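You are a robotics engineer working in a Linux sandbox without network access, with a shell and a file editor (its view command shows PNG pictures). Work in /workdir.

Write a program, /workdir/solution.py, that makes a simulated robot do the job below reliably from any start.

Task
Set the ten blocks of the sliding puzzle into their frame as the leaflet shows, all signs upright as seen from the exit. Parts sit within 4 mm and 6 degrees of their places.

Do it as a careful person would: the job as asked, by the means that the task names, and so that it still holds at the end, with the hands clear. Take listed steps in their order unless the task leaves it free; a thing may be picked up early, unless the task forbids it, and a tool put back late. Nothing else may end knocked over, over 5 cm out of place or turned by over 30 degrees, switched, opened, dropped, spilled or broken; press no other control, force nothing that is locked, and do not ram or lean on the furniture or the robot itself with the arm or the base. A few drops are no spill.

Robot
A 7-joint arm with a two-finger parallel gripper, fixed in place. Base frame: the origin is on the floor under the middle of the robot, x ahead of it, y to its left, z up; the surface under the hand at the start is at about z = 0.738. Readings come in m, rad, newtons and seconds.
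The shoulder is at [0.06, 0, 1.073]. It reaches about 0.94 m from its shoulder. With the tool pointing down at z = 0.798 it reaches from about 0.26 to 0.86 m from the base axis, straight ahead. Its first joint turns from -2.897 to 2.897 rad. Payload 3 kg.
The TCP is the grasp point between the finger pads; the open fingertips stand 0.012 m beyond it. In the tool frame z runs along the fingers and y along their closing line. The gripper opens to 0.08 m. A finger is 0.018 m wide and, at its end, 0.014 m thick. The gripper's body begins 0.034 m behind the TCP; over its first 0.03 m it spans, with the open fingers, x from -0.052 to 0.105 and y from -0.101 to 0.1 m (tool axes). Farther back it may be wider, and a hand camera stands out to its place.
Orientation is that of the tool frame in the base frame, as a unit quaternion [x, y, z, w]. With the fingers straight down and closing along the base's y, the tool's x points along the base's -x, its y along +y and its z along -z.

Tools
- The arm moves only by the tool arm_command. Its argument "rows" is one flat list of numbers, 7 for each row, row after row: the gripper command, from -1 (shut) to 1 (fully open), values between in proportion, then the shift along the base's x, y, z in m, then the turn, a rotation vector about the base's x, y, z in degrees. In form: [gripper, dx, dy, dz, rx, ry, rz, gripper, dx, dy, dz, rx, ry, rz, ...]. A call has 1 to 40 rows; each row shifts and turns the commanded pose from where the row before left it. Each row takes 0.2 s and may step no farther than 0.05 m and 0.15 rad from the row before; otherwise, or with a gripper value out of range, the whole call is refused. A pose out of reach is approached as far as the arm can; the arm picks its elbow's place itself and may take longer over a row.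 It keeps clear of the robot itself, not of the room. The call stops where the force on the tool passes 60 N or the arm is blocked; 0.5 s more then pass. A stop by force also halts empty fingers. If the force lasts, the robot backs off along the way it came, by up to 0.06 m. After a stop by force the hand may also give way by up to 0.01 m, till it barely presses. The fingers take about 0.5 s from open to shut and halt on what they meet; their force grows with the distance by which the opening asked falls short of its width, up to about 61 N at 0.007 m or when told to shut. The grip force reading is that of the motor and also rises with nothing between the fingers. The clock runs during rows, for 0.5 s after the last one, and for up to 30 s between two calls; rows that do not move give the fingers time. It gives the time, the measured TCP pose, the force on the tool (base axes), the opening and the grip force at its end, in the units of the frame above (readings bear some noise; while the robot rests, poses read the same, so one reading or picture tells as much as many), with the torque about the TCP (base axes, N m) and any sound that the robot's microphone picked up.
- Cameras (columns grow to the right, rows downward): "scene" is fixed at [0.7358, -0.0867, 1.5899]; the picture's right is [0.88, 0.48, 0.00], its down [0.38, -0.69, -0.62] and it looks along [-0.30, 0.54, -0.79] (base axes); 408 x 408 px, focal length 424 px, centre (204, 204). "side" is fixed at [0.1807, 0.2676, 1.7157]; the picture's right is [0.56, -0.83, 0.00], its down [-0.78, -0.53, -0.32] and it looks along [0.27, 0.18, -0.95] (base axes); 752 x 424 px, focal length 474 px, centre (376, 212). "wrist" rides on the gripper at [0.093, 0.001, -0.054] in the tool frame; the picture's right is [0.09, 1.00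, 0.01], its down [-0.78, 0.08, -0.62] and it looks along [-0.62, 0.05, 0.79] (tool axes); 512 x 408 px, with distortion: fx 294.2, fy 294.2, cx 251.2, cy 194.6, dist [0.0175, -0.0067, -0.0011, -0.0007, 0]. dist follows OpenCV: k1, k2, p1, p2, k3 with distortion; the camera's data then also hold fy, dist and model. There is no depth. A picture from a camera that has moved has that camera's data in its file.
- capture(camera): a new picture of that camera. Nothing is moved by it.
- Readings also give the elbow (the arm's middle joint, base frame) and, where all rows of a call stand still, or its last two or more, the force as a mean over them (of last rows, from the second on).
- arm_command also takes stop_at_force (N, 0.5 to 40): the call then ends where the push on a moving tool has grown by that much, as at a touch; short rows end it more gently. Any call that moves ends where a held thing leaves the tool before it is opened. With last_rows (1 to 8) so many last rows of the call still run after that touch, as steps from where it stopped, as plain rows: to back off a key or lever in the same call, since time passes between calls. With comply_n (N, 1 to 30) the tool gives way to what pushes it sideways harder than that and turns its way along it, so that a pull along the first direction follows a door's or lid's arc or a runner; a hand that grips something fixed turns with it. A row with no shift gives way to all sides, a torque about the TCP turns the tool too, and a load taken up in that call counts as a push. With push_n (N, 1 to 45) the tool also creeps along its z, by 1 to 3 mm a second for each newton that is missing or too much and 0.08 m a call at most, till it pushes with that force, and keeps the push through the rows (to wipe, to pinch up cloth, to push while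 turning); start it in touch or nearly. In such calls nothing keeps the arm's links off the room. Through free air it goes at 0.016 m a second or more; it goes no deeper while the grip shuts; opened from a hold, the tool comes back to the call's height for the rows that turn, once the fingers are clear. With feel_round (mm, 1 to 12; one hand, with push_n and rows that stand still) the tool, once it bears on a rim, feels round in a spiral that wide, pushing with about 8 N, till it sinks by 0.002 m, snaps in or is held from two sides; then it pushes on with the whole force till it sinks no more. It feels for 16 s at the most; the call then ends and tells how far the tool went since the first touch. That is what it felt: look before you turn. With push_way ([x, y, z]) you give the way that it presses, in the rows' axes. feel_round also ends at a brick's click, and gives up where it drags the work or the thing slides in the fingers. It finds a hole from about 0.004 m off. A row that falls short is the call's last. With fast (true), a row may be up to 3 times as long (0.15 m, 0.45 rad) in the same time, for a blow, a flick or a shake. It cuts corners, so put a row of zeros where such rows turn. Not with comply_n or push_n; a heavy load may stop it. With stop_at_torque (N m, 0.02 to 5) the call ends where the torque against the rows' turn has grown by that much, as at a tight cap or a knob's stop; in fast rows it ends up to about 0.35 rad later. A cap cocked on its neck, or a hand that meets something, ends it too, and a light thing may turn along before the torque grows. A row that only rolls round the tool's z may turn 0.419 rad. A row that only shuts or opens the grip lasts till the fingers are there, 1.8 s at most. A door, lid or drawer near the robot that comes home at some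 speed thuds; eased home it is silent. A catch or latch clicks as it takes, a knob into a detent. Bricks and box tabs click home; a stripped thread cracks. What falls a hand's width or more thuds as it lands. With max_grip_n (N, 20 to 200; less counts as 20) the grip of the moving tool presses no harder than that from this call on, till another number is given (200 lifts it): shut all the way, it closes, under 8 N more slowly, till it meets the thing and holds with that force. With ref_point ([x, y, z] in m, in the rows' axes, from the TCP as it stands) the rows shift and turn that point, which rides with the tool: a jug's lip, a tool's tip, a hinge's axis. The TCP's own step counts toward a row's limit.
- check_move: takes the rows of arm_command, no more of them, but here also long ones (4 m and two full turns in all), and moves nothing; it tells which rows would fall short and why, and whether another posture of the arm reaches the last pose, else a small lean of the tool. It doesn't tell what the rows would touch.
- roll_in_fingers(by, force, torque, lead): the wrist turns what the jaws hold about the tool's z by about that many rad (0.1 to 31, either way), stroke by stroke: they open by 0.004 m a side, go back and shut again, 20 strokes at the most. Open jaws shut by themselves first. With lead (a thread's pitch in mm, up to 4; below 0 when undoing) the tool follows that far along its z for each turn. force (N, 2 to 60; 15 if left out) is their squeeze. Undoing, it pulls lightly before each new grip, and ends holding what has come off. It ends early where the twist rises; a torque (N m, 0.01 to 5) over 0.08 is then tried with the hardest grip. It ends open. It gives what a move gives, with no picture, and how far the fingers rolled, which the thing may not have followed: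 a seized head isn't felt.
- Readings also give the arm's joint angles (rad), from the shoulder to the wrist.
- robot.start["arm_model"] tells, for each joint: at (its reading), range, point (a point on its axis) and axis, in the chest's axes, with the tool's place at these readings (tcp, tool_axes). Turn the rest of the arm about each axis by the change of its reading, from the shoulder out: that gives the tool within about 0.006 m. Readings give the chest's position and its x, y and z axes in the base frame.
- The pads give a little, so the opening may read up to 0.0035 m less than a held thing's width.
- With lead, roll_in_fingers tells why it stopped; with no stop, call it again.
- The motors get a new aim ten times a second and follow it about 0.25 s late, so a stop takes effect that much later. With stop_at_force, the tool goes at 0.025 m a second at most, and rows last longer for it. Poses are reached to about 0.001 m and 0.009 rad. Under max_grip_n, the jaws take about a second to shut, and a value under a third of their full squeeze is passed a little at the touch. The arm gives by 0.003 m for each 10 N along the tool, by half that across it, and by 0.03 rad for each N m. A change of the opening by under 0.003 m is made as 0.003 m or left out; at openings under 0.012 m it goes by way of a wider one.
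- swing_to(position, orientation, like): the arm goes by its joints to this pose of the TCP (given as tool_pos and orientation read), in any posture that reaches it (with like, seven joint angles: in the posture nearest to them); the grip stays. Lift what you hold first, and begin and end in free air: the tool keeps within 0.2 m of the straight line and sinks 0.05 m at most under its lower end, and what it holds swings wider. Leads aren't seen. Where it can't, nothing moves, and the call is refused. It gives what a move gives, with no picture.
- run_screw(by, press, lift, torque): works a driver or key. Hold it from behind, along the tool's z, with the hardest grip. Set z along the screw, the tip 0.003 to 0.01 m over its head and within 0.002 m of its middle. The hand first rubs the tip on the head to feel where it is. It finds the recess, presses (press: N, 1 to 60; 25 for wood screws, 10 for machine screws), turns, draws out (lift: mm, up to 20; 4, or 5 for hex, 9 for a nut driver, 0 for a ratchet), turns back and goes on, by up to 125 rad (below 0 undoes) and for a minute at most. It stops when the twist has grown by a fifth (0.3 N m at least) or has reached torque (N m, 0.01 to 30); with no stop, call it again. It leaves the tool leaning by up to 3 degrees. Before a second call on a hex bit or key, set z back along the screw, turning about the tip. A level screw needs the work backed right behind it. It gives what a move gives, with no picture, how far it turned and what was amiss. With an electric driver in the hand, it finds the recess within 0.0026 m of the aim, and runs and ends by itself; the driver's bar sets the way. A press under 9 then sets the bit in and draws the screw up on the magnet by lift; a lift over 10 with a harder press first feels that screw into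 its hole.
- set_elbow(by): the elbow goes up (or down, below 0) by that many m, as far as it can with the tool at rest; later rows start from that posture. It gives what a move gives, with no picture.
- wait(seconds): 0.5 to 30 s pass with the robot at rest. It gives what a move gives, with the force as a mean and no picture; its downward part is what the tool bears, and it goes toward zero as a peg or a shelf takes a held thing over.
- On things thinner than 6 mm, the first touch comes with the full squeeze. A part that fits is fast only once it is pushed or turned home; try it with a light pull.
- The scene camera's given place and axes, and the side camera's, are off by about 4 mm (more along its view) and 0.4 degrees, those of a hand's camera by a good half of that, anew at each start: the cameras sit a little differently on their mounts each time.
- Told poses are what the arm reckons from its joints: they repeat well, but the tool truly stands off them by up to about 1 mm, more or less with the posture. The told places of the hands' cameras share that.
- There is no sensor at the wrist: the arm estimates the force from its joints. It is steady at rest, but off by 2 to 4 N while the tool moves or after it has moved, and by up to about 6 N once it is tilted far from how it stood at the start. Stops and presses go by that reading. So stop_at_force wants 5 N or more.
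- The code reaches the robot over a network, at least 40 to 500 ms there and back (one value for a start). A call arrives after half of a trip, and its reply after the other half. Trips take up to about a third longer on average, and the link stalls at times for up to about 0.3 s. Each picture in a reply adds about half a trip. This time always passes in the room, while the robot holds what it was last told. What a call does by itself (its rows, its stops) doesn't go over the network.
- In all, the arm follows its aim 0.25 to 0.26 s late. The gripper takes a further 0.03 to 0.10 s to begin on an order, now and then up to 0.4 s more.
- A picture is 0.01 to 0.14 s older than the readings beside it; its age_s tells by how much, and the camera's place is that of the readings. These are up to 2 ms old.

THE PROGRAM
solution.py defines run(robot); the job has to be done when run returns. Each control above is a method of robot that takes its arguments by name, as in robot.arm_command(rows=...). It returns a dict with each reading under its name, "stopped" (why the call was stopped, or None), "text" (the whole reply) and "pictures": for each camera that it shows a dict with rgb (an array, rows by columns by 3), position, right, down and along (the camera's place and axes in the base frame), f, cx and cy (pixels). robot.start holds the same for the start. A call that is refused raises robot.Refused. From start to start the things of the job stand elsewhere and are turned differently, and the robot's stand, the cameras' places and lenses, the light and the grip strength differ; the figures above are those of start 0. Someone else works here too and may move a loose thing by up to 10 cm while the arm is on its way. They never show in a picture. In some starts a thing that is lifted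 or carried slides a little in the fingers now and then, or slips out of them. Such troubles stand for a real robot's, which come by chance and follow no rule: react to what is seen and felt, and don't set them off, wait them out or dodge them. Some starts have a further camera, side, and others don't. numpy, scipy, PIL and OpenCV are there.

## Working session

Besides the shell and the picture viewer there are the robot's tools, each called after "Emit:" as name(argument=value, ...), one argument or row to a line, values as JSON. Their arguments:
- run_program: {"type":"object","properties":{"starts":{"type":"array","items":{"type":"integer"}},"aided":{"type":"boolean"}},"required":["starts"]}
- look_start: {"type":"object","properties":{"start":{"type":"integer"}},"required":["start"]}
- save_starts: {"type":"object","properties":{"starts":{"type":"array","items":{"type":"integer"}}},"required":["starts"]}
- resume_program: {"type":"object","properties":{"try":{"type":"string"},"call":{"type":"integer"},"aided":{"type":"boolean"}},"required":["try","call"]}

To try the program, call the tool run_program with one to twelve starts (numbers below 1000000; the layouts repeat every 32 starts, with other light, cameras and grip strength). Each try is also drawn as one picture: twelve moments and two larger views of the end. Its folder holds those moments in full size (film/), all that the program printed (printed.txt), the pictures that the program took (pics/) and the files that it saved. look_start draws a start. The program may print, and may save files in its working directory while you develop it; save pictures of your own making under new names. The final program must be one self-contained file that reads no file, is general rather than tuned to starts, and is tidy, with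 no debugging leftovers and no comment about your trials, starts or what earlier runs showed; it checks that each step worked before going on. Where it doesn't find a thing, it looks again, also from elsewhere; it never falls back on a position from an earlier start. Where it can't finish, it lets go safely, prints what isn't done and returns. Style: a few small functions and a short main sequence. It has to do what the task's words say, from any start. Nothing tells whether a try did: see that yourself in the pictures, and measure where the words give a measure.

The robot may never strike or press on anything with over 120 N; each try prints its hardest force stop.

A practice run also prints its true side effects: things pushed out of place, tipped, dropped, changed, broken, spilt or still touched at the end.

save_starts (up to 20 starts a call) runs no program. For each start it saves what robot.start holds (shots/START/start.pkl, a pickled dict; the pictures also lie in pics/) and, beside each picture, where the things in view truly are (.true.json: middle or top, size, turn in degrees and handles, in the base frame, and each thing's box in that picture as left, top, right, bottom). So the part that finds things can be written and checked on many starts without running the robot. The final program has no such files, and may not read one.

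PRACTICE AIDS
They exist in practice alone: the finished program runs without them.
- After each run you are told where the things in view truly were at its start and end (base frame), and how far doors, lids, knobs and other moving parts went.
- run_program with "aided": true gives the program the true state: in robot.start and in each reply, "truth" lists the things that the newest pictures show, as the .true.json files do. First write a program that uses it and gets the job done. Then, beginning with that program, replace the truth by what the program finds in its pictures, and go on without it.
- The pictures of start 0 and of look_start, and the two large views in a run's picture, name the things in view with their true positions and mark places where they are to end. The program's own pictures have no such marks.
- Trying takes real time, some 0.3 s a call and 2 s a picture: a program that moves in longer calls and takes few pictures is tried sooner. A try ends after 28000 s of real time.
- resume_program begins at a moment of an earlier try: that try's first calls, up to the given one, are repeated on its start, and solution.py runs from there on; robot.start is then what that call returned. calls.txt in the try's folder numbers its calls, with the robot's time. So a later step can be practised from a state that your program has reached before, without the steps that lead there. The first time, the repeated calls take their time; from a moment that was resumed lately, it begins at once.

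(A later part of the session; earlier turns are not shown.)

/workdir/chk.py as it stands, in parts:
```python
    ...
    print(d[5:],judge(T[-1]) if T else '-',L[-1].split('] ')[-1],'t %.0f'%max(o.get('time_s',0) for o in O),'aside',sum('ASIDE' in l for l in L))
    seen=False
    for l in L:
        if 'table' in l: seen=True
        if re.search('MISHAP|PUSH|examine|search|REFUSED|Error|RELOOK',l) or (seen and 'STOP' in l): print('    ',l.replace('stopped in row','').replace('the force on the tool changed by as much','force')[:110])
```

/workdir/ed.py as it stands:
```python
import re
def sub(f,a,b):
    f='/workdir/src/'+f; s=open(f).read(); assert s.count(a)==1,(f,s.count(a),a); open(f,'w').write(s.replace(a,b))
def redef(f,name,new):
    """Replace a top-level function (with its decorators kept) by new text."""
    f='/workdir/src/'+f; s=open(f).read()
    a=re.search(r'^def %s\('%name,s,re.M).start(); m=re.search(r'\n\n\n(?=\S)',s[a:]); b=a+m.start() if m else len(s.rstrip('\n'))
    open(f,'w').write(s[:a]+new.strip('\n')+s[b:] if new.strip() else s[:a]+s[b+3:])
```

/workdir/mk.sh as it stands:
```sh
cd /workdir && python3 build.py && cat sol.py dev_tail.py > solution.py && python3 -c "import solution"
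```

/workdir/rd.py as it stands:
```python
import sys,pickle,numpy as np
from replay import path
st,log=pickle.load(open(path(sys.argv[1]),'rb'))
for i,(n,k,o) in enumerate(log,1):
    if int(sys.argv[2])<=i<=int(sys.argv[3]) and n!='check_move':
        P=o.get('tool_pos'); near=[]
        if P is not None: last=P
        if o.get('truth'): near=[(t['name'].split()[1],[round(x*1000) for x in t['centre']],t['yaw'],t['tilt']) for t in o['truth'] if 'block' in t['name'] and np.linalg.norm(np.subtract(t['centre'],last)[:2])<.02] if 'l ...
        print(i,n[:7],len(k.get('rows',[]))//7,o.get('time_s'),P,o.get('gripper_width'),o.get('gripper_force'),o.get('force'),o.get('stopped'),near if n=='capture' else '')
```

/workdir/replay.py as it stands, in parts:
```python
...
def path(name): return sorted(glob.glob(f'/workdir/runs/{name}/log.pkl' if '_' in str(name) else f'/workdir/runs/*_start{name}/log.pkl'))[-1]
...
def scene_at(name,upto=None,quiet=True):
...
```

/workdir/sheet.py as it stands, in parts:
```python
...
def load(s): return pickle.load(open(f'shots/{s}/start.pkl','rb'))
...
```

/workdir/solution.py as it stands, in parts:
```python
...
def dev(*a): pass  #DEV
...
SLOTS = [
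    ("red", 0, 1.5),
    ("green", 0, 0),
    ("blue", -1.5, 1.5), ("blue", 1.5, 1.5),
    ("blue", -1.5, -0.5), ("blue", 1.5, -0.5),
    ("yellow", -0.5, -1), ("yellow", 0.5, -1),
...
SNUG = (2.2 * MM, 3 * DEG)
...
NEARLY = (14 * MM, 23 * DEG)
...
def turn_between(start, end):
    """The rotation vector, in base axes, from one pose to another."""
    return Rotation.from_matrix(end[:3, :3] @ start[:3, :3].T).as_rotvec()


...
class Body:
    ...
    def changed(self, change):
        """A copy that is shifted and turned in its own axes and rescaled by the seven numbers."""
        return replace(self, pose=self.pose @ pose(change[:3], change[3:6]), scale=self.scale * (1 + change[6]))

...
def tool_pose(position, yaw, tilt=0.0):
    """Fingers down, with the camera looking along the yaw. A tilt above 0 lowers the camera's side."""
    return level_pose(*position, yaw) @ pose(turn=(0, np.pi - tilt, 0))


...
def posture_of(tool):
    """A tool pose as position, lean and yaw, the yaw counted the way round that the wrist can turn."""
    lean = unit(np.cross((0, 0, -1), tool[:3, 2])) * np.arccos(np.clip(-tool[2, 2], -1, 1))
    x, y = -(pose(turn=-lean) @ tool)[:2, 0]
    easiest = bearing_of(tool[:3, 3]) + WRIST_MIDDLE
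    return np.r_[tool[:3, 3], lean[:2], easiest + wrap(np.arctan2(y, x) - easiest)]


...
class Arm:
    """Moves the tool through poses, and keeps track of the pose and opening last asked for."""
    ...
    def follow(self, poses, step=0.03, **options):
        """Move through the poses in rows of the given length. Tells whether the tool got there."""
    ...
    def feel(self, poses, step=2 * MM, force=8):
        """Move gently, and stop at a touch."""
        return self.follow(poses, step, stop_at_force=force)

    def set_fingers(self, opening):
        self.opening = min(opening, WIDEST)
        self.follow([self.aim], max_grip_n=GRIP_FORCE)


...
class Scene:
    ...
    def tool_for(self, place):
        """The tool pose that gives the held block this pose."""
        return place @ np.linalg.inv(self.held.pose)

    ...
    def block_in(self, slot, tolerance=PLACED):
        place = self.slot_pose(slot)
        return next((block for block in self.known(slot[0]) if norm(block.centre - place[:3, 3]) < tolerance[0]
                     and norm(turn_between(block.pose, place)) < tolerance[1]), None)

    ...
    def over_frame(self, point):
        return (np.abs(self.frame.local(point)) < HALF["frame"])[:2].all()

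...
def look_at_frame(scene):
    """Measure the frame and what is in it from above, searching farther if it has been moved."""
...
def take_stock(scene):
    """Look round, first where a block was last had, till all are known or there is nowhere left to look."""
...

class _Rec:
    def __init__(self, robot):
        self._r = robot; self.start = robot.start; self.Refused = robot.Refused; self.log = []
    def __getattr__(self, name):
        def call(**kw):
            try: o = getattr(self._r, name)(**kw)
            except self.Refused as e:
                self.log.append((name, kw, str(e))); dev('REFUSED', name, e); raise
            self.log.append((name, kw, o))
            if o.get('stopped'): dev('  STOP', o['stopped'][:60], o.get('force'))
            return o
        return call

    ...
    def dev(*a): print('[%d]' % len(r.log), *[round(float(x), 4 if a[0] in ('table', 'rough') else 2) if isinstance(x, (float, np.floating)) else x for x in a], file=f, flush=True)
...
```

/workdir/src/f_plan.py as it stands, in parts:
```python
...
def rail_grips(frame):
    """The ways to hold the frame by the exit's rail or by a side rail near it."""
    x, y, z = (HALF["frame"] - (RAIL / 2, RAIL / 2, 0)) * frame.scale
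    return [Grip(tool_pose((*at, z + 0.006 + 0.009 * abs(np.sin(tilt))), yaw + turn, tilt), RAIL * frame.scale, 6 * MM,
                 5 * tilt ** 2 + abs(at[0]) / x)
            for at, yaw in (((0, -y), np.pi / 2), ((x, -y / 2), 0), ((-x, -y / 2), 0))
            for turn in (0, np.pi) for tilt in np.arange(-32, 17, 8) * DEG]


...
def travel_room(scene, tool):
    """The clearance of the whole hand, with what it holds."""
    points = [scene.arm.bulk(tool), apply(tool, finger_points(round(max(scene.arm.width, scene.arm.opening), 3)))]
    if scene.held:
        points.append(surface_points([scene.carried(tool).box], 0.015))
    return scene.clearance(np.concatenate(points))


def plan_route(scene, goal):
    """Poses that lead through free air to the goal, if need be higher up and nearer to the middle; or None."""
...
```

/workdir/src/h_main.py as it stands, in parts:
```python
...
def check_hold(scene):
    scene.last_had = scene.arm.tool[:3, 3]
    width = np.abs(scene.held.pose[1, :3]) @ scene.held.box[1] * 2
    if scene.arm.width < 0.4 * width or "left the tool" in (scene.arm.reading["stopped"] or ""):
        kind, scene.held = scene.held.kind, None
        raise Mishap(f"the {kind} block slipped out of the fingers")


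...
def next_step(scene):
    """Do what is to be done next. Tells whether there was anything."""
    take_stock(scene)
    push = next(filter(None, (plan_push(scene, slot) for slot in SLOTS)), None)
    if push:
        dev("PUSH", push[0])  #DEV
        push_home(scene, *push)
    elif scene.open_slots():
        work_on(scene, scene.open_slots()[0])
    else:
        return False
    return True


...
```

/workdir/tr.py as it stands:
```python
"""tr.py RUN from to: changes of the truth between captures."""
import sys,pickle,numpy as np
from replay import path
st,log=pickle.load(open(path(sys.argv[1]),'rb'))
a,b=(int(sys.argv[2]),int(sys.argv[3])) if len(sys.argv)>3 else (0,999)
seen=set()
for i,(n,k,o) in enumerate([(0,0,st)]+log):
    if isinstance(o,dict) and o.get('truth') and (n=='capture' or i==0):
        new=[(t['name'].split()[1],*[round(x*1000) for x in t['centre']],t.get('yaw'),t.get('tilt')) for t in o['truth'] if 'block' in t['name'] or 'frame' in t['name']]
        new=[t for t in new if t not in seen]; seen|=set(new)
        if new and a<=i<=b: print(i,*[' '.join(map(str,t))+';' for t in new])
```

Emit:
run_program(
  starts=[16,2,4,15,17,18,19,20,21,22,23,48],
  aided=true,
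)

```text
start 16: the program ran to its end; ended at 534 s after 291 calls; force stops 0; side effects: none; picture: runs/015_start16/film.png
truly, at the start (base frame, m): puzzle frame middle [0.693, 0.498, 0.753], turned -42.0 degrees; big red block middle [0.319, 0.575, 0.754], turned -76.0 degrees; wide green block middle [0.538, 0.253, 0.754], turned -179.0 degrees; long blue block middle [0.577, 0.542, 0.754], turned 168.0 degrees; long blue block middle [0.403, 0.615, 0.754], turned 87.0 degrees; long blue block middle [0.363, 0.431, 0.754], turned -1.0 degrees; long blue block middle [0.459, 0.537, 0.754], turned 124.0 degrees; small yellow block middle [0.388, 0.569, 0.754], turned -90.0 degrees; small yellow block middle [0.407, 0.776, 0.754], turned -125.0 degrees; small yellow block middle [0.538, 0.401, 0.754], turned -6.0 degrees; small yellow block middle [0.582, 0.613, 0.754], turned 143.0 degrees; room door middle [-0.344, 0.179, 1.003], turned to 0.0 degrees (shut 0.0, open 100.0)
truly, at the end (base frame, m): puzzle frame middle [0.698, 0.502, 0.753], turned -42.0 degrees; big red block middle [0.319, 0.575, 0.754], turned -76.0 degrees; wide green block middle [0.538, 0.253, 0.754], turned -179.0 degrees; long blue block middle [0.461, 0.446, 0.754], turned 168.0 degrees; long blue block middle [0.403, 0.615, 0.754], turned 87.0 degrees; long blue block middle [0.363, 0.431, 0.754], turned -1.0 degrees; long blue block middle [0.459, 0.537, 0.754], turned 124.0 degrees; small yellow block middle [0.388, 0.569, 0.754], turned -90.0 degrees; small yellow block middle [0.407, 0.776, 0.754], turned -125.0 degrees; small yellow block middle [0.538, 0.401, 0.754], turned -6.0 degrees; small yellow block middle [0.582, 0.613, 0.754], turned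 143.0 degrees; small tea glass middle [0.788, 0.423, 0.774], turned -30.0 degrees; small tea glass middle [0.87, 0.401, 0.774], turned -18.0 degrees; drip dish middle [0.777, 0.248, 0.754], turned -85.0 degrees; small tea glass middle [0.928, 0.343, 0.774], turned -5.0 degrees; leaflet middle [0.72, 0.759, 0.876], turned -39.0 degrees
truly, parts that move: room door turns from 0 (shut) to 100 (open) degrees: 0 at the start, 0 to 0 on the way, 0 at the end
Setback: the fingers met something at the frame.
Setback: the fingers met something at the frame.
Setback: the fingers met something at the frame.
Setback: the fingers met something at the frame.
Setback: the fingers met something at the frame.
Setback: the fingers met something at the frame.
Setback: the fingers met something at the frame.
Setback: the fingers met something at the frame.
Setback: the fingers met something at the frame.
Setback: the fingers met something at the frame.
Setback: the fingers met something at the frame.
Setback: the fingers met something at the frame.
Setback: the fingers met something at the frame.
Setback: the fingers met something at the frame.
Setback: the fingers met something at the frame.
Setback: the fingers met something at the frame.
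Setback: the fingers met something at the frame.
Setback: the fingers met something at the frame.
Setback: the fingers met something at the frame.
Setback: the fingers met something at the frame.
Setback: the fingers met something at the frame.
Not done: red block at (0, 1.5), green block at (0, 0), blue block at (-1.5, 1.5), blue block at (1.5, 1.5), blue block at (-1.5, -0.5), blue block at (1.5, -0.5), yellow block at (-0.5, -1), yellow block at (0.5, -1), yellow block at (-1.5, -2), yellow block at (1.5, -2).

start 2: the program ran to its end; ended at 550 s after 285 calls; force stops 0; side effects: none; picture: runs/015_start2/film.png
truly, at the start (base frame, m): puzzle frame middle [0.676, -0.174, 0.741], turned -108.0 degrees; big red block middle [0.611, -0.001, 0.742], turned -138.0 degrees; wide green block middle [0.815, -0.086, 0.742], turned -77.0 degrees; long blue block middle [0.534, -0.392, 0.742], turned 120.0 degrees; long blue block middle [0.785, -0.333, 0.742], turned 150.0 degrees; long blue block middle [0.801, 0.024, 0.742], turned 68.0 degrees; long blue block middle [0.83, -0.228, 0.742], turned -19.0 degrees; small yellow block middle [0.651, 0.132, 0.742], turned -174.0 degrees; small yellow block middle [0.508, -0.196, 0.742], turned -85.0 degrees; small yellow block middle [0.487, -0.139, 0.742], turned 71.0 degrees; small yellow block middle [0.552, -0.31, 0.742], turned 7.0 degrees; room door lever middle [0.177, 0.325, 1.012], turned to -0.0 degrees (shut 0.0, open 40.0)
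truly, at the end (base frame, m): puzzle frame middle [0.677, -0.175, 0.741], turned -109.0 degrees; big red block middle [0.721, -0.191, 0.752], turned -107.0 degrees; wide green block middle [0.678, -0.174, 0.752], turned -108.0 degrees; long blue block middle [0.737, -0.146, 0.752], turned -108.0 degrees; long blue block middle [0.679, -0.126, 0.752], turned -108.0 degrees; long blue block middle [0.707, -0.235, 0.752], turned -108.0 degrees; long blue block middle [0.649, -0.215, 0.752], turned -108.0 degrees; small yellow block middle [0.605, -0.2, 0.752], turned -108.0 degrees; small yellow block middle [0.644, -0.179, 0.752], turned -108.0 degrees; small yellow block middle [0.635, -0.112, 0.752], turned -108.0 degrees; small yellow block middle [0.654, -0.15, 0.752], turned -109.0 degrees; leaflet middle [0.974, -0.159, 0.854], turned -93.0 degrees; small tea glass middle [0.851, -0.446, 0.761], turned -70.0 degrees; drip dish middle [0.629, -0.52, 0.742], turned -132.0 degrees; small tea glass middle [0.829, -0.535, 0.761], turned -74.0 degrees; small tea glass middle [0.783, -0.612, 0.761], turned -94.0 degrees
truly, parts that move: room door lever turns from 0 (shut) to 40 (open) degrees: -0 at the start, -0 to -0 on the way, -0 at the end
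All ten blocks are in their places.

start 4: the program ran to its end; ended at 424 s after 239 calls; force stops 0; side effects: none; picture: runs/015_start4/film.png
truly, at the start (base frame, m): puzzle frame middle [0.15, 0.649, 0.751], turned -96.0 degrees; big red block middle [-0.049, 0.604, 0.751], turned -36.0 degrees; wide green block middle [0.216, 0.35, 0.751], turned -151.0 degrees; long blue block middle [0.104, 0.346, 0.751], turned 173.0 degrees; long blue block middle [0.235, 0.473, 0.751], turned 57.0 degrees; long blue block middle [-0.019, 0.717, 0.751], turned -109.0 degrees; long blue block middle [0.319, 0.535, 0.751], turned 74.0 degrees; small yellow block middle [0.086, 0.796, 0.751], turned -63.0 degrees; small yellow block middle [0.105, 0.473, 0.751], turned -2.0 degrees; small yellow block middle [0.361, 0.687, 0.751], turned -161.0 degrees; small yellow block middle [0.345, 0.761, 0.751], turned 97.0 degrees
truly, at the end (base frame, m): puzzle frame middle [0.15, 0.649, 0.751], turned -96.0 degrees; big red block middle [0.192, 0.645, 0.761], turned -96.0 degrees; wide green block middle [0.15, 0.649, 0.761], turned -97.0 degrees; long blue block middle [0.132, 0.608, 0.761], turned -96.0 degrees; long blue block middle [0.188, 0.602, 0.761], turned -96.0 degrees; long blue block middle [0.197, 0.686, 0.761], turned -96.0 degrees; long blue block middle [0.142, 0.693, 0.761], turned -96.0 degrees; small yellow block middle [0.1, 0.698, 0.761], turned -95.0 degrees; small yellow block middle [0.125, 0.666, 0.761], turned -97.0 degrees; small yellow block middle [0.12, 0.639, 0.761], turned -95.0 degrees; small yellow block middle [0.09, 0.613, 0.761], turned -96.0 degrees; leaflet middle [0.222, 0.922, 0.872], turned -7.0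 degrees; small tea glass middle [0.486, 0.769, 0.769], turned -20.0 degrees; drip dish middle [0.509, 0.582, 0.751], turned -14.0 degrees; small tea glass middle [0.561, 0.735, 0.769], turned -7.0 degrees
All ten blocks are in their places.

start 15: the program ran to its end; ended at 462 s after 205 calls; force stops 0; side effects: none; picture: runs/015_start15/film.png
truly, at the start (base frame, m): puzzle frame middle [0.455, 0.496, 0.754], turned -38.0 degrees; big red block middle [0.58, 0.332, 0.755], turned -176.0 degrees; wide green block middle [0.336, 0.246, 0.755], turned 157.0 degrees; long blue block middle [0.642, 0.434, 0.755], turned -27.0 degrees; long blue block middle [0.295, 0.38, 0.755], turned -18.0 degrees; long blue block middle [0.304, 0.645, 0.755], turned 81.0 degrees; long blue block middle [0.331, 0.56, 0.755], turned -119.0 degrees; small yellow block middle [0.247, 0.471, 0.755], turned -93.0 degrees; small yellow block middle [0.501, 0.297, 0.755], turned 165.0 degrees; small yellow block middle [0.427, 0.227, 0.755], turned 22.0 degrees; small yellow block middle [0.599, 0.541, 0.755], turned -3.0 degrees
truly, at the end (base frame, m): puzzle frame middle [0.456, 0.496, 0.754], turned -38.0 degrees; big red block middle [0.482, 0.53, 0.765], turned -38.0 degrees; wide green block middle [0.456, 0.497, 0.765], turned -37.0 degrees; long blue block middle [0.482, 0.46, 0.765], turned -38.0 degrees; long blue block middle [0.415, 0.513, 0.765], turned -38.0 degrees; long blue block middle [0.449, 0.556, 0.765], turned -38.0 degrees; long blue block middle [0.516, 0.504, 0.765], turned -38.0 degrees; small yellow block middle [0.428, 0.481, 0.765], turned -37.0 degrees; small yellow block middle [0.451, 0.466, 0.765], turned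 -37.0 degrees; small yellow block middle [0.389, 0.479, 0.765], turned -38.0 degrees; small yellow block middle [0.456, 0.427, 0.765], turned -38.0 degrees; leaflet middle [0.742, 0.595, 0.874], turned -50.0 degrees; small tea glass middle [0.743, 0.321, 0.774], turned -77.0 degrees; small tea glass middle [0.808, 0.298, 0.774], turned -49.0 degrees; drip dish middle [0.657, 0.159, 0.756], turned -52.0 degrees
All ten blocks are in their places.

start 17: the program ran to its end; ended at 341 s after 202 calls; force stops 0; side effects: none; picture: runs/015_start17/film.png
truly, at the start (base frame, m): puzzle frame middle [0.475, 0.5, 0.757], turned 56.0 degrees; big red block middle [0.294, 0.567, 0.758], turned -63.0 degrees; wide green block middle [0.587, 0.367, 0.758], turned 111.0 degrees; long blue block middle [0.378, 0.407, 0.758], turned -144.0 degrees; long blue block middle [0.336, 0.277, 0.758], turned -18.0 degrees; long blue block middle [0.231, 0.389, 0.758], turned -151.0 degrees; long blue block middle [0.648, 0.42, 0.758], turned -142.0 degrees; small yellow block middle [0.345, 0.723, 0.758], turned 85.0 degrees; small yellow block middle [0.367, 0.674, 0.758], turned -17.0 degrees; small yellow block middle [0.485, 0.267, 0.758], turned -98.0 degrees; small yellow block middle [0.681, 0.535, 0.758], turned 14.0 degrees
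truly, at the end (base frame, m): puzzle frame middle [0.474, 0.501, 0.757], turned 56.0 degrees; big red block middle [0.439, 0.526, 0.768], turned 56.0 degrees; wide green block middle [0.473, 0.501, 0.768], turned 56.0 degrees; long blue block middle [0.415, 0.491, 0.768], turned 56.0 degrees; long blue block middle [0.509, 0.529, 0.768], turned 56.0 degrees; long blue block middle [0.463, 0.561, 0.768], turned 56.0 degrees; long blue block middle [0.461, 0.459, 0.768], turned 56.0 degrees; small yellow block middle [0.495, 0.435, 0.768], turned 56.0 degrees; small yellow block middle [0.489, 0.474, 0.768], turned 57.0 degrees; small yellow block middle [0.504, 0.498, 0.768], turned 56.0 degrees; small yellow block middle [0.543, 0.506, 0.768], turned 56.0 degrees; leaflet middle [0.671, 0.769, 0.876], turned -42.0 degrees; small tea glass middle [0.804, 0.453, 0.776], turned -39.0 degrees; drip dish middle [0.725, 0.277, 0.758], turned 9.0 degrees; small tea glass middle [0.843, 0.388, 0.776], turned -47.0 degrees
All ten blocks are in their places.

start 18: the program ran to its end; ended at 410 s after 248 calls; force stops 0; side effects: none; picture: runs/015_start18/film.png
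truly, at the start (base frame, m): puzzle frame middle [0.481, 0.514, 0.753], turned -43.0 degrees; big red block middle [0.484, 0.68, 0.754], turned 97.0 degrees; wide green block middle [0.712, 0.407, 0.754], turned 13.0 degrees; long blue block middle [0.383, 0.714, 0.754], turned -28.0 degrees; long blue block middle [0.578, 0.245, 0.754], turned -150.0 degrees; long blue block middle [0.428, 0.343, 0.754], turned -50.0 degrees; long blue block middle [0.423, 0.245, 0.754], turned 44.0 degrees; small yellow block middle [0.309, 0.686, 0.754], turned -91.0 degrees; small yellow block middle [0.618, 0.605, 0.754], turned -162.0 degrees; small yellow block middle [0.354, 0.523, 0.754], turned -73.0 degrees; small yellow block middle [0.362, 0.588, 0.754], turned 133.0 degrees; room door lever middle [-0.195, 0.456, 1.025], turned to -0.0 degrees (shut 0.0, open 40.0)
truly, at the end (base frame, m): puzzle frame middle [0.482, 0.515, 0.753], turned -44.0 degrees; big red block middle [0.51, 0.545, 0.763], turned -44.0 degrees; wide green block middle [0.482, 0.516, 0.763], turned -44.0 degrees; long blue block middle [0.503, 0.478, 0.763], turned -44.0 degrees; long blue block middle [0.481, 0.573, 0.763], turned -44.0 degrees; long blue block middle [0.54, 0.516, 0.763], turned -44.0 degrees; long blue block middle [0.444, 0.534, 0.763], turned -44.0 degrees; small yellow block middle [0.416, 0.506, 0.763], turned -44.0 degrees; small yellow block middle [0.475, 0.449, 0.763], turned -44.0 degrees; small yellow block middle [0.473, 0.488, 0.763], turned -44.0 degrees; small yellow block middle [0.454, 0.506, 0.763], turned -44.0 degrees; leaflet middle [0.768, 0.683, 0.868], turned -44.0 degrees; small tea glass middle [0.824, 0.413, 0.773], turned -29.0 degrees; small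 tea glass middle [0.871, 0.364, 0.773], turned -45.0 degrees
truly, parts that move: room door lever turns from 0 (shut) to 40 (open) degrees: -0 at the start, -0 to -0 on the way, -0 at the end
Setback: the yellow block slipped out of the fingers.
All ten blocks are in their places.

start 19: the program ran to its end; ended at 430 s after 245 calls; force stops 0; side effects: none; picture: runs/015_start19/film.png
truly, at the start (base frame, m): puzzle frame middle [0.108, 0.669, 0.757], turned -74.0 degrees; big red block middle [-0.143, 0.778, 0.758], turned 157.0 degrees; wide green block middle [0.137, 0.525, 0.758], turned -175.0 degrees; long blue block middle [0.233, 0.561, 0.758], turned -35.0 degrees; long blue block middle [0.028, 0.524, 0.758], turned -58.0 degrees; long blue block middle [-0.092, 0.666, 0.758], turned 176.0 degrees; long blue block middle [0.336, 0.579, 0.758], turned -19.0 degrees; small yellow block middle [0.232, 0.434, 0.758], turned -41.0 degrees; small yellow block middle [-0.019, 0.794, 0.758], turned 23.0 degrees; small yellow block middle [-0.142, 0.6, 0.758], turned 42.0 degrees; small yellow block middle [0.099, 0.437, 0.758], turned 32.0 degrees
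truly, at the end (base frame, m): puzzle frame middle [0.108, 0.669, 0.757], turned -74.0 degrees; big red block middle [0.154, 0.684, 0.769], turned -74.0 degrees; wide green block middle [0.11, 0.67, 0.769], turned -74.0 degrees; long blue block middle [0.082, 0.711, 0.769], turned -74.0 degrees; long blue block middle [0.167, 0.638, 0.769], turned -74.0 degrees; long blue block middle [0.141, 0.728, 0.769], turned -74.0 degrees; long blue block middle [0.108, 0.619, 0.769], turned -74.0 degrees; small yellow block middle [0.076, 0.676, 0.769], turned -74.0 degrees; small yellow block middle [0.063, 0.606, 0.769], turned -74.0 degrees; small yellow block middle [0.085, 0.644, 0.769], turned -74.0 degrees; small yellow block middle [0.037, 0.698, 0.769], turned -74.0 degrees; leaflet middle [0.161, 0.933, 0.876], turned -6.0 degrees; small tea glass middle [0.413, 0.793, 0.773], turned 13.0 degrees; small tea glass middle [0.471, 0.719, 0.773], turned 34.0 degrees; drip dish middle [0.47, 0.551, 0.758], turned -50.0 degrees
Setback: the yellow block is not where it was.
Setback: the yellow block slipped out of the fingers.
All ten blocks are in their places.

start 20: the program ran to its end; ended at 454 s after 220 calls; force stops 0; side effects: none; picture: runs/015_start20/film.png
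truly, at the start (base frame, m): puzzle frame middle [0.338, 0.279, 0.751], turned -40.0 degrees; big red block middle [0.551, 0.409, 0.753], turned 3.0 degrees; wide green block middle [0.715, 0.208, 0.753], turned -47.0 degrees; long blue block middle [0.636, 0.532, 0.753], turned 101.0 degrees; long blue block middle [0.743, 0.27, 0.753], turned -125.0 degrees; long blue block middle [0.576, 0.277, 0.753], turned 11.0 degrees; long blue block middle [0.632, 0.354, 0.753], turned 125.0 degrees; small yellow block middle [0.288, 0.411, 0.753], turned 83.0 degrees; small yellow block middle [0.622, 0.141, 0.753], turned 113.0 degrees; small yellow block middle [0.716, 0.436, 0.753], turned -38.0 degrees; small yellow block middle [0.585, 0.202, 0.753], turned 98.0 degrees
truly, at the end (base frame, m): puzzle frame middle [0.339, 0.281, 0.751], turned -40.0 degrees; big red block middle [0.368, 0.317, 0.763], turned -40.0 degrees; wide green block middle [0.338, 0.281, 0.763], turned -40.0 degrees; long blue block middle [0.366, 0.24, 0.763], turned -40.0 degrees; long blue block middle [0.293, 0.299, 0.763], turned -40.0 degrees; long blue block middle [0.405, 0.286, 0.763], turned -40.0 degrees; long blue block middle [0.333, 0.346, 0.763], turned -40.0 degrees; small yellow block middle [0.264, 0.264, 0.763], turned -39.0 degrees; small yellow block middle [0.307, 0.268, 0.763], turned -42.0 degrees; small yellow block middle [0.336, 0.204, 0.763], turned -40.0 degrees; small yellow block middle [0.33, 0.247, 0.763], turned -40.0 degrees
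All ten blocks are in their places.

start 21: the program ran to its end; ended at 443 s after 252 calls; force stops 0; side effects: none; picture: runs/015_start21/film.png
truly, at the start (base frame, m): puzzle frame middle [0.507, -0.005, 0.745], turned 84.0 degrees; big red block middle [0.718, 0.101, 0.746], turned -36.0 degrees; wide green block middle [0.775, 0.247, 0.746], turned 125.0 degrees; long blue block middle [0.709, -0.043, 0.746], turned 132.0 degrees; long blue block middle [0.82, 0.081, 0.746], turned 133.0 degrees; long blue block middle [0.752, -0.087, 0.746], turned 153.0 degrees; long blue block middle [0.408, -0.133, 0.746], turned -60.0 degrees; small yellow block middle [0.804, 0.183, 0.746], turned 28.0 degrees; small yellow block middle [0.756, -0.202, 0.746], turned -6.0 degrees; small yellow block middle [0.611, -0.216, 0.746], turned -7.0 degrees; small yellow block middle [0.566, -0.16, 0.746], turned -73.0 degrees; drip dish middle [0.663, -0.364, 0.745], turned -83.0 degrees; small tea glass middle [0.817, -0.254, 0.761], turned -42.0 degrees
truly, at the end (base frame, m): puzzle frame middle [0.506, -0.005, 0.745], turned 84.0 degrees; big red block middle [0.46, 0.0, 0.756], turned 84.0 degrees; wide green block middle [0.505, -0.005, 0.756], turned 84.0 degrees; long blue block middle [0.455, -0.046, 0.756], turned 84.0 degrees; long blue block middle [0.525, 0.04, 0.756], turned 84.0 degrees; long blue block middle [0.464, 0.047, 0.756], turned 84.0 degrees; long blue block middle [0.515, -0.053, 0.756], turned 84.0 degrees; small yellow block middle [0.562, -0.057, 0.756], turned 84.0 degrees; small yellow block middle [0.572, 0.036, 0.756], turned 84.0 degrees; small yellow block middle [0.538, 0.008, 0.756], turned 86.0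 degrees; small yellow block middle [0.536, -0.023, 0.756], turned 86.0 degrees; small tea glass middle [0.817, -0.254, 0.761], turned -42.0 degrees; drip dish middle [0.663, -0.364, 0.745], turned -83.0 degrees; leaflet middle [0.971, -0.055, 0.862], turned -93.0 degrees; small tea glass middle [0.849, -0.329, 0.761], turned -146.0 degrees
Setback: the blue block slipped out of the fingers.
All ten blocks are in their places.

start 22: the program ran to its end; ended at 384 s after 203 calls; force stops 0; side effects: none; picture: runs/015_start22/film.png
truly, at the start (base frame, m): puzzle frame middle [0.65, -0.008, 0.741], turned -83.0 degrees; big red block middle [0.777, -0.232, 0.742], turned 108.0 degrees; wide green block middle [0.712, 0.261, 0.742], turned -68.0 degrees; long blue block middle [0.667, -0.194, 0.742], turned -50.0 degrees; long blue block middle [0.786, 0.065, 0.742], turned -17.0 degrees; long blue block middle [0.506, 0.075, 0.742], turned 101.0 degrees; long blue block middle [0.529, -0.027, 0.742], turned 14.0 degrees; small yellow block middle [0.747, 0.101, 0.742], turned -90.0 degrees; small yellow block middle [0.559, -0.229, 0.742], turned -98.0 degrees; small yellow block middle [0.803, 0.232, 0.742], turned -59.0 degrees; small yellow block middle [0.504, 0.131, 0.742], turned 0.0 degrees; drip dish middle [0.611, -0.363, 0.743], turned -36.0 degrees
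truly, at the end (base frame, m): puzzle frame middle [0.65, -0.008, 0.741], turned -83.0 degrees; big red block middle [0.692, -0.003, 0.752], turned -83.0 degrees; wide green block middle [0.65, -0.007, 0.752], turned -83.0 degrees; long blue block middle [0.643, -0.051, 0.752], turned -83.0 degrees; long blue block middle [0.687, 0.037, 0.752], turned -83.0 degrees; long blue block middle [0.697, -0.045, 0.752], turned -83.0 degrees; long blue block middle [0.632, 0.032, 0.752], turned -83.0 degrees; small yellow block middle [0.621, 0.002, 0.752], turned -83.0 degrees; small yellow block middle [0.6, -0.056, 0.752], turned -83.0 degrees; small yellow block middle [0.589, 0.026, 0.752], turned -83.0 degrees; small yellow block middle [0.624, -0.026, 0.752], turned -83.0 degrees; leaflet middle [0.949, 0.006, 0.863], turned -91.0 degrees; small tea glass middle [0.817, -0.321, 0.759], turned -45.0 degrees; drip dish middle [0.611, -0.363, 0.743], turned -36.0 degrees; small tea glass middle [0.785, -0.394, 0.759], turned -93.0 degrees
truly, parts that move: room door lever turns from 0 (shut) to 40 (open) degrees: -0 at the start, -0 to -0 on the way, -0 at the end
All ten blocks are in their places.

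start 23: the program ran to its end; ended at 449 s after 240 calls; force stops 0; side effects: none; picture: runs/015_start23/film.png
truly, at the start (base frame, m): puzzle frame middle [0.527, 0.435, 0.752], turned -21.0 degrees; big red block middle [0.336, 0.396, 0.753], turned -135.0 degrees; wide green block middle [0.618, 0.221, 0.753], turned 80.0 degrees; long blue block middle [0.762, 0.333, 0.753], turned 29.0 degrees; long blue block middle [0.604, 0.332, 0.753], turned -62.0 degrees; long blue block middle [0.552, 0.595, 0.753], turned -172.0 degrees; long blue block middle [0.693, 0.374, 0.753], turned 146.0 degrees; small yellow block middle [0.61, 0.124, 0.753], turned -81.0 degrees; small yellow block middle [0.45, 0.653, 0.753], turned -46.0 degrees; small yellow block middle [0.327, 0.468, 0.753], turned -179.0 degrees; small yellow block middle [0.441, 0.23, 0.753], turned -19.0 degrees; drip dish middle [0.734, 0.146, 0.754], turned -52.0 degrees
truly, at the end (base frame, m): puzzle frame middle [0.528, 0.436, 0.752], turned -22.0 degrees; big red block middle [0.542, 0.472, 0.762], turned -20.0 degrees; wide green block middle [0.526, 0.435, 0.762], turned -22.0 degrees; long blue block middle [0.561, 0.41, 0.762], turned -21.0 degrees; long blue block middle [0.581, 0.459, 0.762], turned -21.0 degrees; long blue block middle [0.485, 0.44, 0.762], turned -22.0 degrees; long blue block middle [0.506, 0.489, 0.762], turned -22.0 degrees; small yellow block middle [0.546, 0.372, 0.762], turned -21.0 degrees; small yellow block middle [0.505, 0.416, 0.762], turned -22.0 degrees; small yellow block middle [0.529, 0.406, 0.762], turned -22.0 degrees; small yellow block middle [0.47, 0.401, 0.762], turned -21.0 degrees; leaflet middle [0.74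, 0.632, 0.871], turned -44.0 degrees; small tea glass middle [0.848, 0.359, 0.771], turned -66.0 degrees; drip dish middle [0.734, 0.146, 0.754], turned -52.0 degrees; small tea glass middle [0.886, 0.277, 0.771], turned -44.0 degrees; small tea glass middle [0.902, 0.203, 0.771], turned -51.0 degrees
All ten blocks are in their places.

start 48: the program ran to its end; ended at 437 s after 219 calls; force stops 0; side effects: none; picture: runs/015_start48/film.png
truly, at the start (base frame, m): puzzle frame middle [0.693, 0.498, 0.753], turned -42.0 degrees; big red block middle [0.319, 0.575, 0.754], turned -76.0 degrees; wide green block middle [0.538, 0.253, 0.754], turned -179.0 degrees; long blue block middle [0.577, 0.542, 0.754], turned 168.0 degrees; long blue block middle [0.403, 0.615, 0.754], turned 87.0 degrees; long blue block middle [0.363, 0.431, 0.754], turned -1.0 degrees; long blue block middle [0.459, 0.537, 0.754], turned 124.0 degrees; small yellow block middle [0.388, 0.569, 0.754], turned -90.0 degrees; small yellow block middle [0.407, 0.777, 0.754], turned -125.0 degrees; small yellow block middle [0.538, 0.401, 0.754], turned -6.0 degrees; small yellow block middle [0.582, 0.613, 0.754], turned 143.0 degrees
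truly, at the end (base frame, m): puzzle frame middle [0.693, 0.498, 0.753], turned -42.0 degrees; big red block middle [0.722, 0.531, 0.764], turned -43.0 degrees; wide green block middle [0.693, 0.499, 0.764], turned -42.0 degrees; long blue block middle [0.717, 0.459, 0.764], turned -42.0 degrees; long blue block middle [0.755, 0.501, 0.764], turned -42.0 degrees; long blue block middle [0.652, 0.518, 0.764], turned -42.0 degrees; long blue block middle [0.69, 0.56, 0.764], turned -42.0 degrees; small yellow block middle [0.664, 0.487, 0.764], turned -40.0 degrees; small yellow block middle [0.688, 0.427, 0.764], turned -42.0 degrees; small yellow block middle [0.685, 0.468, 0.764], turned -42.0 degrees; small yellow block middle [0.623, 0.486, 0.764], turned -42.0 degrees; small tea glass middle [0.788, 0.423, 0.774], turned -30.0 degrees; leaflet middle [0.72, 0.759, 0.876], turned -39.0 degrees; small tea glass middle [0.87, 0.401, 0.774], turned -18.0 degrees; drip dish middle [0.777, 0.248, 0.754], turned -85.0 degrees; small tea glass middle [0.928, 0.343, 0.774], turned -5.0 degrees
All ten blocks are in their places.
```

```bash
cd /workdir && python3 chk.py 015
```

```text
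015_start2 OK 2.2mm 2deg calls 285 cpu 57 t 550 aside 2
     [93] PUSH ('red', 0, 1.5)
     [101] PUSH ('green', 0, 0)
     [109] PUSH ('blue', -1.5, 1.5)
     [178] PUSH ('blue', -1.5, 1.5)
     [265] PUSH ('yellow', -0.5, -1)
     [273] PUSH ('yellow', 0.5, -1)
015_start4 OK 2.0mm 1deg calls 239 cpu 55 t 424 aside 2
015_start15 OK 2.3mm 1deg calls 205 cpu 57 t 462 aside 0
015_start16 FAIL 409.9mm 175deg calls 291 cpu 156 t 534 aside 22
     [69] MISHAP the fingers met something at the frame
     [80] MISHAP the fingers met something at the frame
     [91] MISHAP the fingers met something at the frame
     [102] MISHAP the fingers met something at the frame
     [113] MISHAP the fingers met something at the frame
     [124] MISHAP the fingers met something at the frame
     [135] MISHAP the fingers met something at the frame
     [146] MISHAP the fingers met something at the frame
     [157] MISHAP the fingers met something at the frame
     [168] MISHAP the fingers met something at the frame
     [179] MISHAP the fingers met something at the frame
     [190] MISHAP the fingers met something at the frame
     [201] MISHAP the fingers met something at the frame
     [212] MISHAP the fingers met something at the frame
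     [223] MISHAP the fingers met something at the frame
     [234] MISHAP the fingers met something at the frame
     [245] MISHAP the fingers met something at the frame
     [256] MISHAP the fingers met something at the frame
     [267] MISHAP the fingers met something at the frame
     [278] MISHAP the fingers met something at the frame
     [289] MISHAP the fingers met something at the frame
015_start17 OK 2.1mm 1deg calls 202 cpu 52 t 341 aside 0
015_start18 OK 1.8mm 0deg calls 248 cpu 62 t 410 aside 2
     [193] MISHAP the yellow block slipped out of the fingers
015_start19 OK 3.0mm 0deg calls 245 cpu 64 t 430 aside 1
     [158] MISHAP the yellow block is not where it was
     [188] MISHAP the yellow block slipped out of the fingers
     [195] search ['yellow']
015_start20 OK 1.7mm 2deg calls 220 cpu 57 t 454 aside 1
     [93] examine green [0.321 0.297 0.764]
015_start21 OK 1.8mm 2deg calls 252 cpu 57 t 443 aside 1
     [51] search ['yellow']
     [96] PUSH ('green', 0, 0)
     [104] PUSH ('red', 0, 1.5)
     [164] MISHAP the blue block slipped out of the fingers
     [173] search ['blue']
015_start22 OK 1.8mm 0deg calls 203 cpu 56 t 384 aside 0
015_start23 OK 2.2mm 2deg calls 240 cpu 60 t 449 aside 2
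     [108] PUSH ('red', 0, 1.5)
015_start48 OK 2.0mm 2deg calls 219 cpu 52 t 437 aside 1
```

```bash
cd /workdir && python3 rd.py 015_start16 66 71; python3 - <<'E'
import pickle
st,log=pickle.load(open('/workdir/runs/015_start16/log.pkl','rb'))
print(log[68][2]['text'][:700])
E
for s in 2 21; do python3 tr.py 015_start$s 70 112; awk -F'[][]' '$2>=48 && $2<=117' runs/015_start$s/dev.txt | grep -v "  frame\|  way\|confirm"| cut -c1-130; done
```

```text
66 capture 0 None None None None None None []
68 arm_com 18 119.8 [0.6405, 0.4412, 0.8132] 0.08 0.1 [0.4, -0.2, -0.8] None 
69 arm_com 12 122.9 [0.64, 0.4409, 0.7746] 0.0257 0.1 [-0.6, -0.5, 0.7] stopped in row 12: the force on the tool changed by as much as was asked; the commanded pose now lies on the row's line, as far along as the tool got 
70 arm_com 4 124.3 [0.6401, 0.4406, 0.8145] 0.0257 0.0 [-0.4, -0.2, -0.8] None 
71 arm_com 1 125.4 [0.6403, 0.4407, 0.8149] 0.0797 0.0 [-0.4, -0.3, -0.9] None 
time_s: 122.9
tool_pos: [0.64, 0.4409, 0.7746]
orientation: [-0.404, 0.915, -0.002, 0.001]
force: [-0.6, -0.5, 0.7]
wrist_torque: [0.06, 0.01, 0.2]
gripper_width: 0.0257
gripper_force: 0.1
joint angles: [0.504, 0.97, 0.192, 1.374, -0.222, 0.819, -0.068]
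elbow: [0.321, 0.1619, 1.1849]
joints allow a turn about the tool's z of: [2.443, -3.84]
chest position: [-0.0002, 0.0001, 1.073]
chest axes: [[1.0, 0.0, 0.0], [0.0, 1.0, 0.0], [0.0, 0.0, 1.0]]
stopped in row 12: the force on the tool changed by as much as was asked; the commanded pose now lies on the row's line, as far along as the tool got
73 green 677 -175 787 -108.0 0;
78 green 678 -175 752 -108.0 0;
88 blue 734 -143 787 -109.0 0;
93 frame 678 -173 741 -108.0 0; red 722 -188 752 -108.0 0; green 679 -174 752 -108.0 0; blue 736 -143 752 -108.0 0;
101 red 720 -187 752 -108.0 0; green 677 -173 752 -108.0 0;
109 green 675 -176 752 -108.0 0;
[48] sightings [14, 6, 4, 4, 2, 4, 3, 3, 6, 7, 6]
[48] ('red', 0, 1.5) direct cost 0.3 tilt 0 depth 16 [ 0.611 -0.001  0.743]
[54]   in hand [ 0.9 -0.  -0.6] 0.99 0.0 1.0 w -0.19
[58]   slid [-0.1 -0.1  0.1] [-0.  -0.1  0. ] 0.0 1.0
[63]   placed [[-0.5, 1.8]] []
[63] ('green', 0, 0) direct cost 0.3 tilt 0 depth 16 [ 0.815 -0.086  0.743]
[69]   in hand [ 1.   0.1 -0.4] 0.99 0.0 1.0 w -0.19
[73]   slid [ 0.  -0.1 -0. ] [-0. -0. -0.] 0.0 1.0
[78]   placed [[-0.5, 1.1], [-0.4, 1.5]] []
[78] ('blue', -1.5, 1.5) direct cost 0.5 tilt 0 depth 11 [ 0.534 -0.391  0.743]
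[84]   in hand [ 1.4  0.1 -0. ] 0.99 0.96 1.0 w -0.49
[88]   slid [ 0.2 -0.   0.1] [ 0.5 -0.2  0. ] 0.92 1.0
[93]   placed [[-1.9, 2.3], [-1.6, 2.7], [-2.7, 0.8]] []
[93] PUSH ('red', 0, 1.5)
[101]   placed [[-1.9, -0.1], [-1.6, 2.7], [-2.9, 0.8]] []
[101] PUSH ('green', 0, 0)
[109]   placed [[-3.0, -0.4], [0.1, 0.2], [-2.9, 0.8]] []
[109] PUSH ('blue', -1.5, 1.5)
[117]   placed [[-2.5, -0.1], [0.1, 0.2], [-1.6, 0.9]] []
[117] ('blue', 1.5, 1.5) direct cost 0.6 tilt 0 depth 11 [0.801 0.024 0.743]
76 green 506 -5 791 84.0 0;
81 green 505 -4 756 84.0 0;
87 blue 708 -43 746 132.0 0;
91 blue 457 -45 791 84.0 0;
96 red 460 2 756 84.0 0; green 506 -3 756 83.0 0; blue 457 -46 756 84.0 0;
104 green 506 -6 756 83.0 0; blue 456 -46 756 83.0 0;
112 red 460 0 756 84.0 0;
[48] sightings [12, 6, 3, 4, 7, 4, 2, 3, 7, 5]
[51] search ['yellow']
[51] ('red', 0, 1.5) direct cost 0.3 tilt 0 depth 16 [0.718 0.101 0.746]
[57]   in hand [ 1.3  0.4 -0.3] 0.99 0.95 1.0 w -0.58
[61]   slid [ 0.   0.1 -0.1] [ 0.   0.2 -0. ] 0.97 1.0
[66]   placed [[0.5, 1.1]] []
[66] ('green', 0, 0) direct cost 0.5 tilt 0 depth 11 [0.774 0.247 0.746]
[72]   in hand [ 0.3  0.4 -0.1] 1.0 0.48 0.82 w -0.58
[76]   slid [ 0.  -0.2  0.2] [ 0.   0.3 -0. ] 0.97 1.0
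[81]   placed [[0.5, 0.6], [0.8, 1.1]] []
[81] ('blue', -1.5, 1.5) direct cost 0.5 tilt 0 depth 11 [ 0.708 -0.043  0.746]
[87]   in hand [ 0.4  0.5 -0.4] 1.0 0.97 1.0 w -0.58
[91]   slid [-0.3  0.   0.2] [ 0.5 -0.1 -0. ] 0.94 1.0
[96]   placed [[1.5, 1.2], [1.6, 1.9], [0.5, -0.1]] []
[96] PUSH ('green', 0, 0)
[104]   placed [[2.4, 1.9], [-1.0, 1.5], [0.5, -0.1]] []
[104] PUSH ('red', 0, 1.5)
[112]   placed [[-0.2, 1.6], [-1.1, 2.0], [0.5, -0.1]] []
[112] ('blue', 1.5, 1.5) direct cost 0.5 tilt 0 depth 11 [ 0.752 -0.087  0.746]
```

```bash
cd /workdir && cat > t_trk.py <<'E'
import sys,types,numpy as np
from replay import path
name=sys.argv[1]
src=open(path(name).replace('log.pkl','solution.py')).read().split('class _Rec')[0]
sol=types.ModuleType('sol'); sys.modules['sol']=sol; exec(src,sol.__dict__)
import replay
F=sol.Arm.follow; out=[]
def f(self,poses,step=0.03,**o):
    r=F(self,poses,step,**o)
    if 'stop_at_force' in o or len(poses)>0 and not o: out.append('%d%s %s %s'%(len(self.robot.log),'F' if o else ' ',((self.tool-poses[-1])[:3,3]*1e3).round(1),(sol.turn_between(poses[-1],self.tool)/sol.DEG).round(1)))
    return r
sol.Arm.follow=f
replay.scene_at(name,int(sys.argv[2])); print('\n'.join(out[int(sys.argv[3]):]))
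E
python3 t_trk.py 015_start2 94 12
```

```text
39  [ 0.2 -0.1  0.3] [-0.3  0.1  0.1]
42  [ 0.3  0.3 -0.2] [-0.1  0.   0. ]
45  [0.1 0.4 0.1] [ 0.   0.1 -0.3]
46F [ 0.5 -0.   0.4] [ 0.  -0.  -0.1]
47F [ 0.2 -0.2 11.2] [ 0.  -0.  -0.1]
48  [-0.5 -0.2 -1.3] [ 0.  -0.  -0.1]
50  [-0.7 -0.1  0.8] [-0.1  0.  -0. ]
52F [-0.2 -0.1 -0.7] [-0.1  0.2  0.4]
55  [-0.4  0.1 -0.4] [-0.1  0.2  0.4]
57  [ 0.6 -0.4  0.3] [-0.2 -0.1  0.1]
59F [-0.2  0.4  0.5] [ 0.   0.1 -0.1]
61  [-0.1  0.5  0.4] [ 0.   0.1 -0.1]
65  [ 0.1  0.4 -0.4] [0.1 0.2 0.2]
67F [-0.2 -0.2 -0.5] [0.2 0.1 0.1]
70  [ 0.  -0.3 -0.5] [0.2 0.1 0.1]
72  [-0.4 -0.2  0.4] [ 0.2 -0.   0. ]
74F [-0.4  0.1  0. ] [0.2 0.  0.1]
76  [-0.1  0.1 -0.3] [0.2 0.  0.3]
80  [ 0.7  0.5 -0.4] [-0.  -0.   0.2]
82F [ 0.4 -0.1  0.5] [-0.1  0.1 -0. ]
85  [-0.   0.1  0.5] [-0.1  0.1 -0. ]
87  [-0.5  0.2 -0.6] [ 0.3 -0.4 -0.4]
89F [ 0.2 -0.4  0.4] [ 0.2 -0.2  0.2]
91  [0.3 0.5 0.5] [ 0.3 -0.3  0.2]
```

```bash
cd /workdir && python3 - <<'E'
from ed import *
sub('f_plan.py','(((0, -y), np.pi / 2), ((x, -y / 2), 0), ((-x, -y / 2), 0))','(((0, -y), 0), ((x, -y / 2), np.pi / 2), ((-x, -y / 2), np.pi / 2))')
sub('h_main.py','''    take_stock(scene)
    push = next(''','''    if any(scene.block_in(slot, NEARLY) and not scene.block_in(slot, SNUG) for slot in SLOTS):
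        dev("LOOK")  #DEV
        look_at_frame(scene)
    take_stock(scene)
    push = next(''')
E
cat > stress_tail.py <<'E'

_carry = carry
_st = {}
def carry(scene, goal):
    if 'rng' not in _st or _st['scene'] is not scene:
        _st.update(rng=np.random.default_rng(int(scene.table * 1e7)), n=0, scene=scene)
    rng, arm = _st['rng'], scene.arm
    if _st['n'] < 4 and scene.over_frame(goal[:3, 3]) and rng.random() < 0.33:
        a, b = posture_of(arm.aim), posture_of(scene.tool_for(goal))
        p = a + (b - a) * rng.random() ** 0.6
        hard = rng.random() < 0.4
        t = tool_pose((*p[:2], scene.table + (0.09 if hard else 0.062)), p[5], -rng.uniform(0.5, 1.0) * hard)
        way = plan_route(scene, t) if travel_room(scene, t) > 0.005 else None
        if way:
            _st['n'] += 1; dev('DROP', hard, scene.held.kind)
            arm.follow(way); arm.set_fingers(arm.width + 0.004); arm.set_fingers(0); check_hold(scene)
    return _carry(scene, goal)
E
sh mk.sh; cat stress_tail.py >> solution.py; sed -i "s/'MISHAP|PUSH/'DROP|MISHAP|PUSH/" chk.py
python3 - <<'E'
s=open('/workdir/chk.py').read()
s=s.replace("    seen=False\n","    seen=False; ev=[]\n").replace("print('    ',l.replace('stopped in row','').replace('the force on the tool changed by as much','force')[:110])","ev.append(re.sub(r'stopped in row \\d+: |MISHAP |the | block| \\[[-\\d. ,]+\\]$|on tool changed.*|; .*| out of fingers','',l.replace('the ',''))[:70])")
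s+="    if ev: print('    ',' '.join(ev)[:900])\n"
open('/workdir/chk.py','w').write(s)
E
```

```text
(no output)
```

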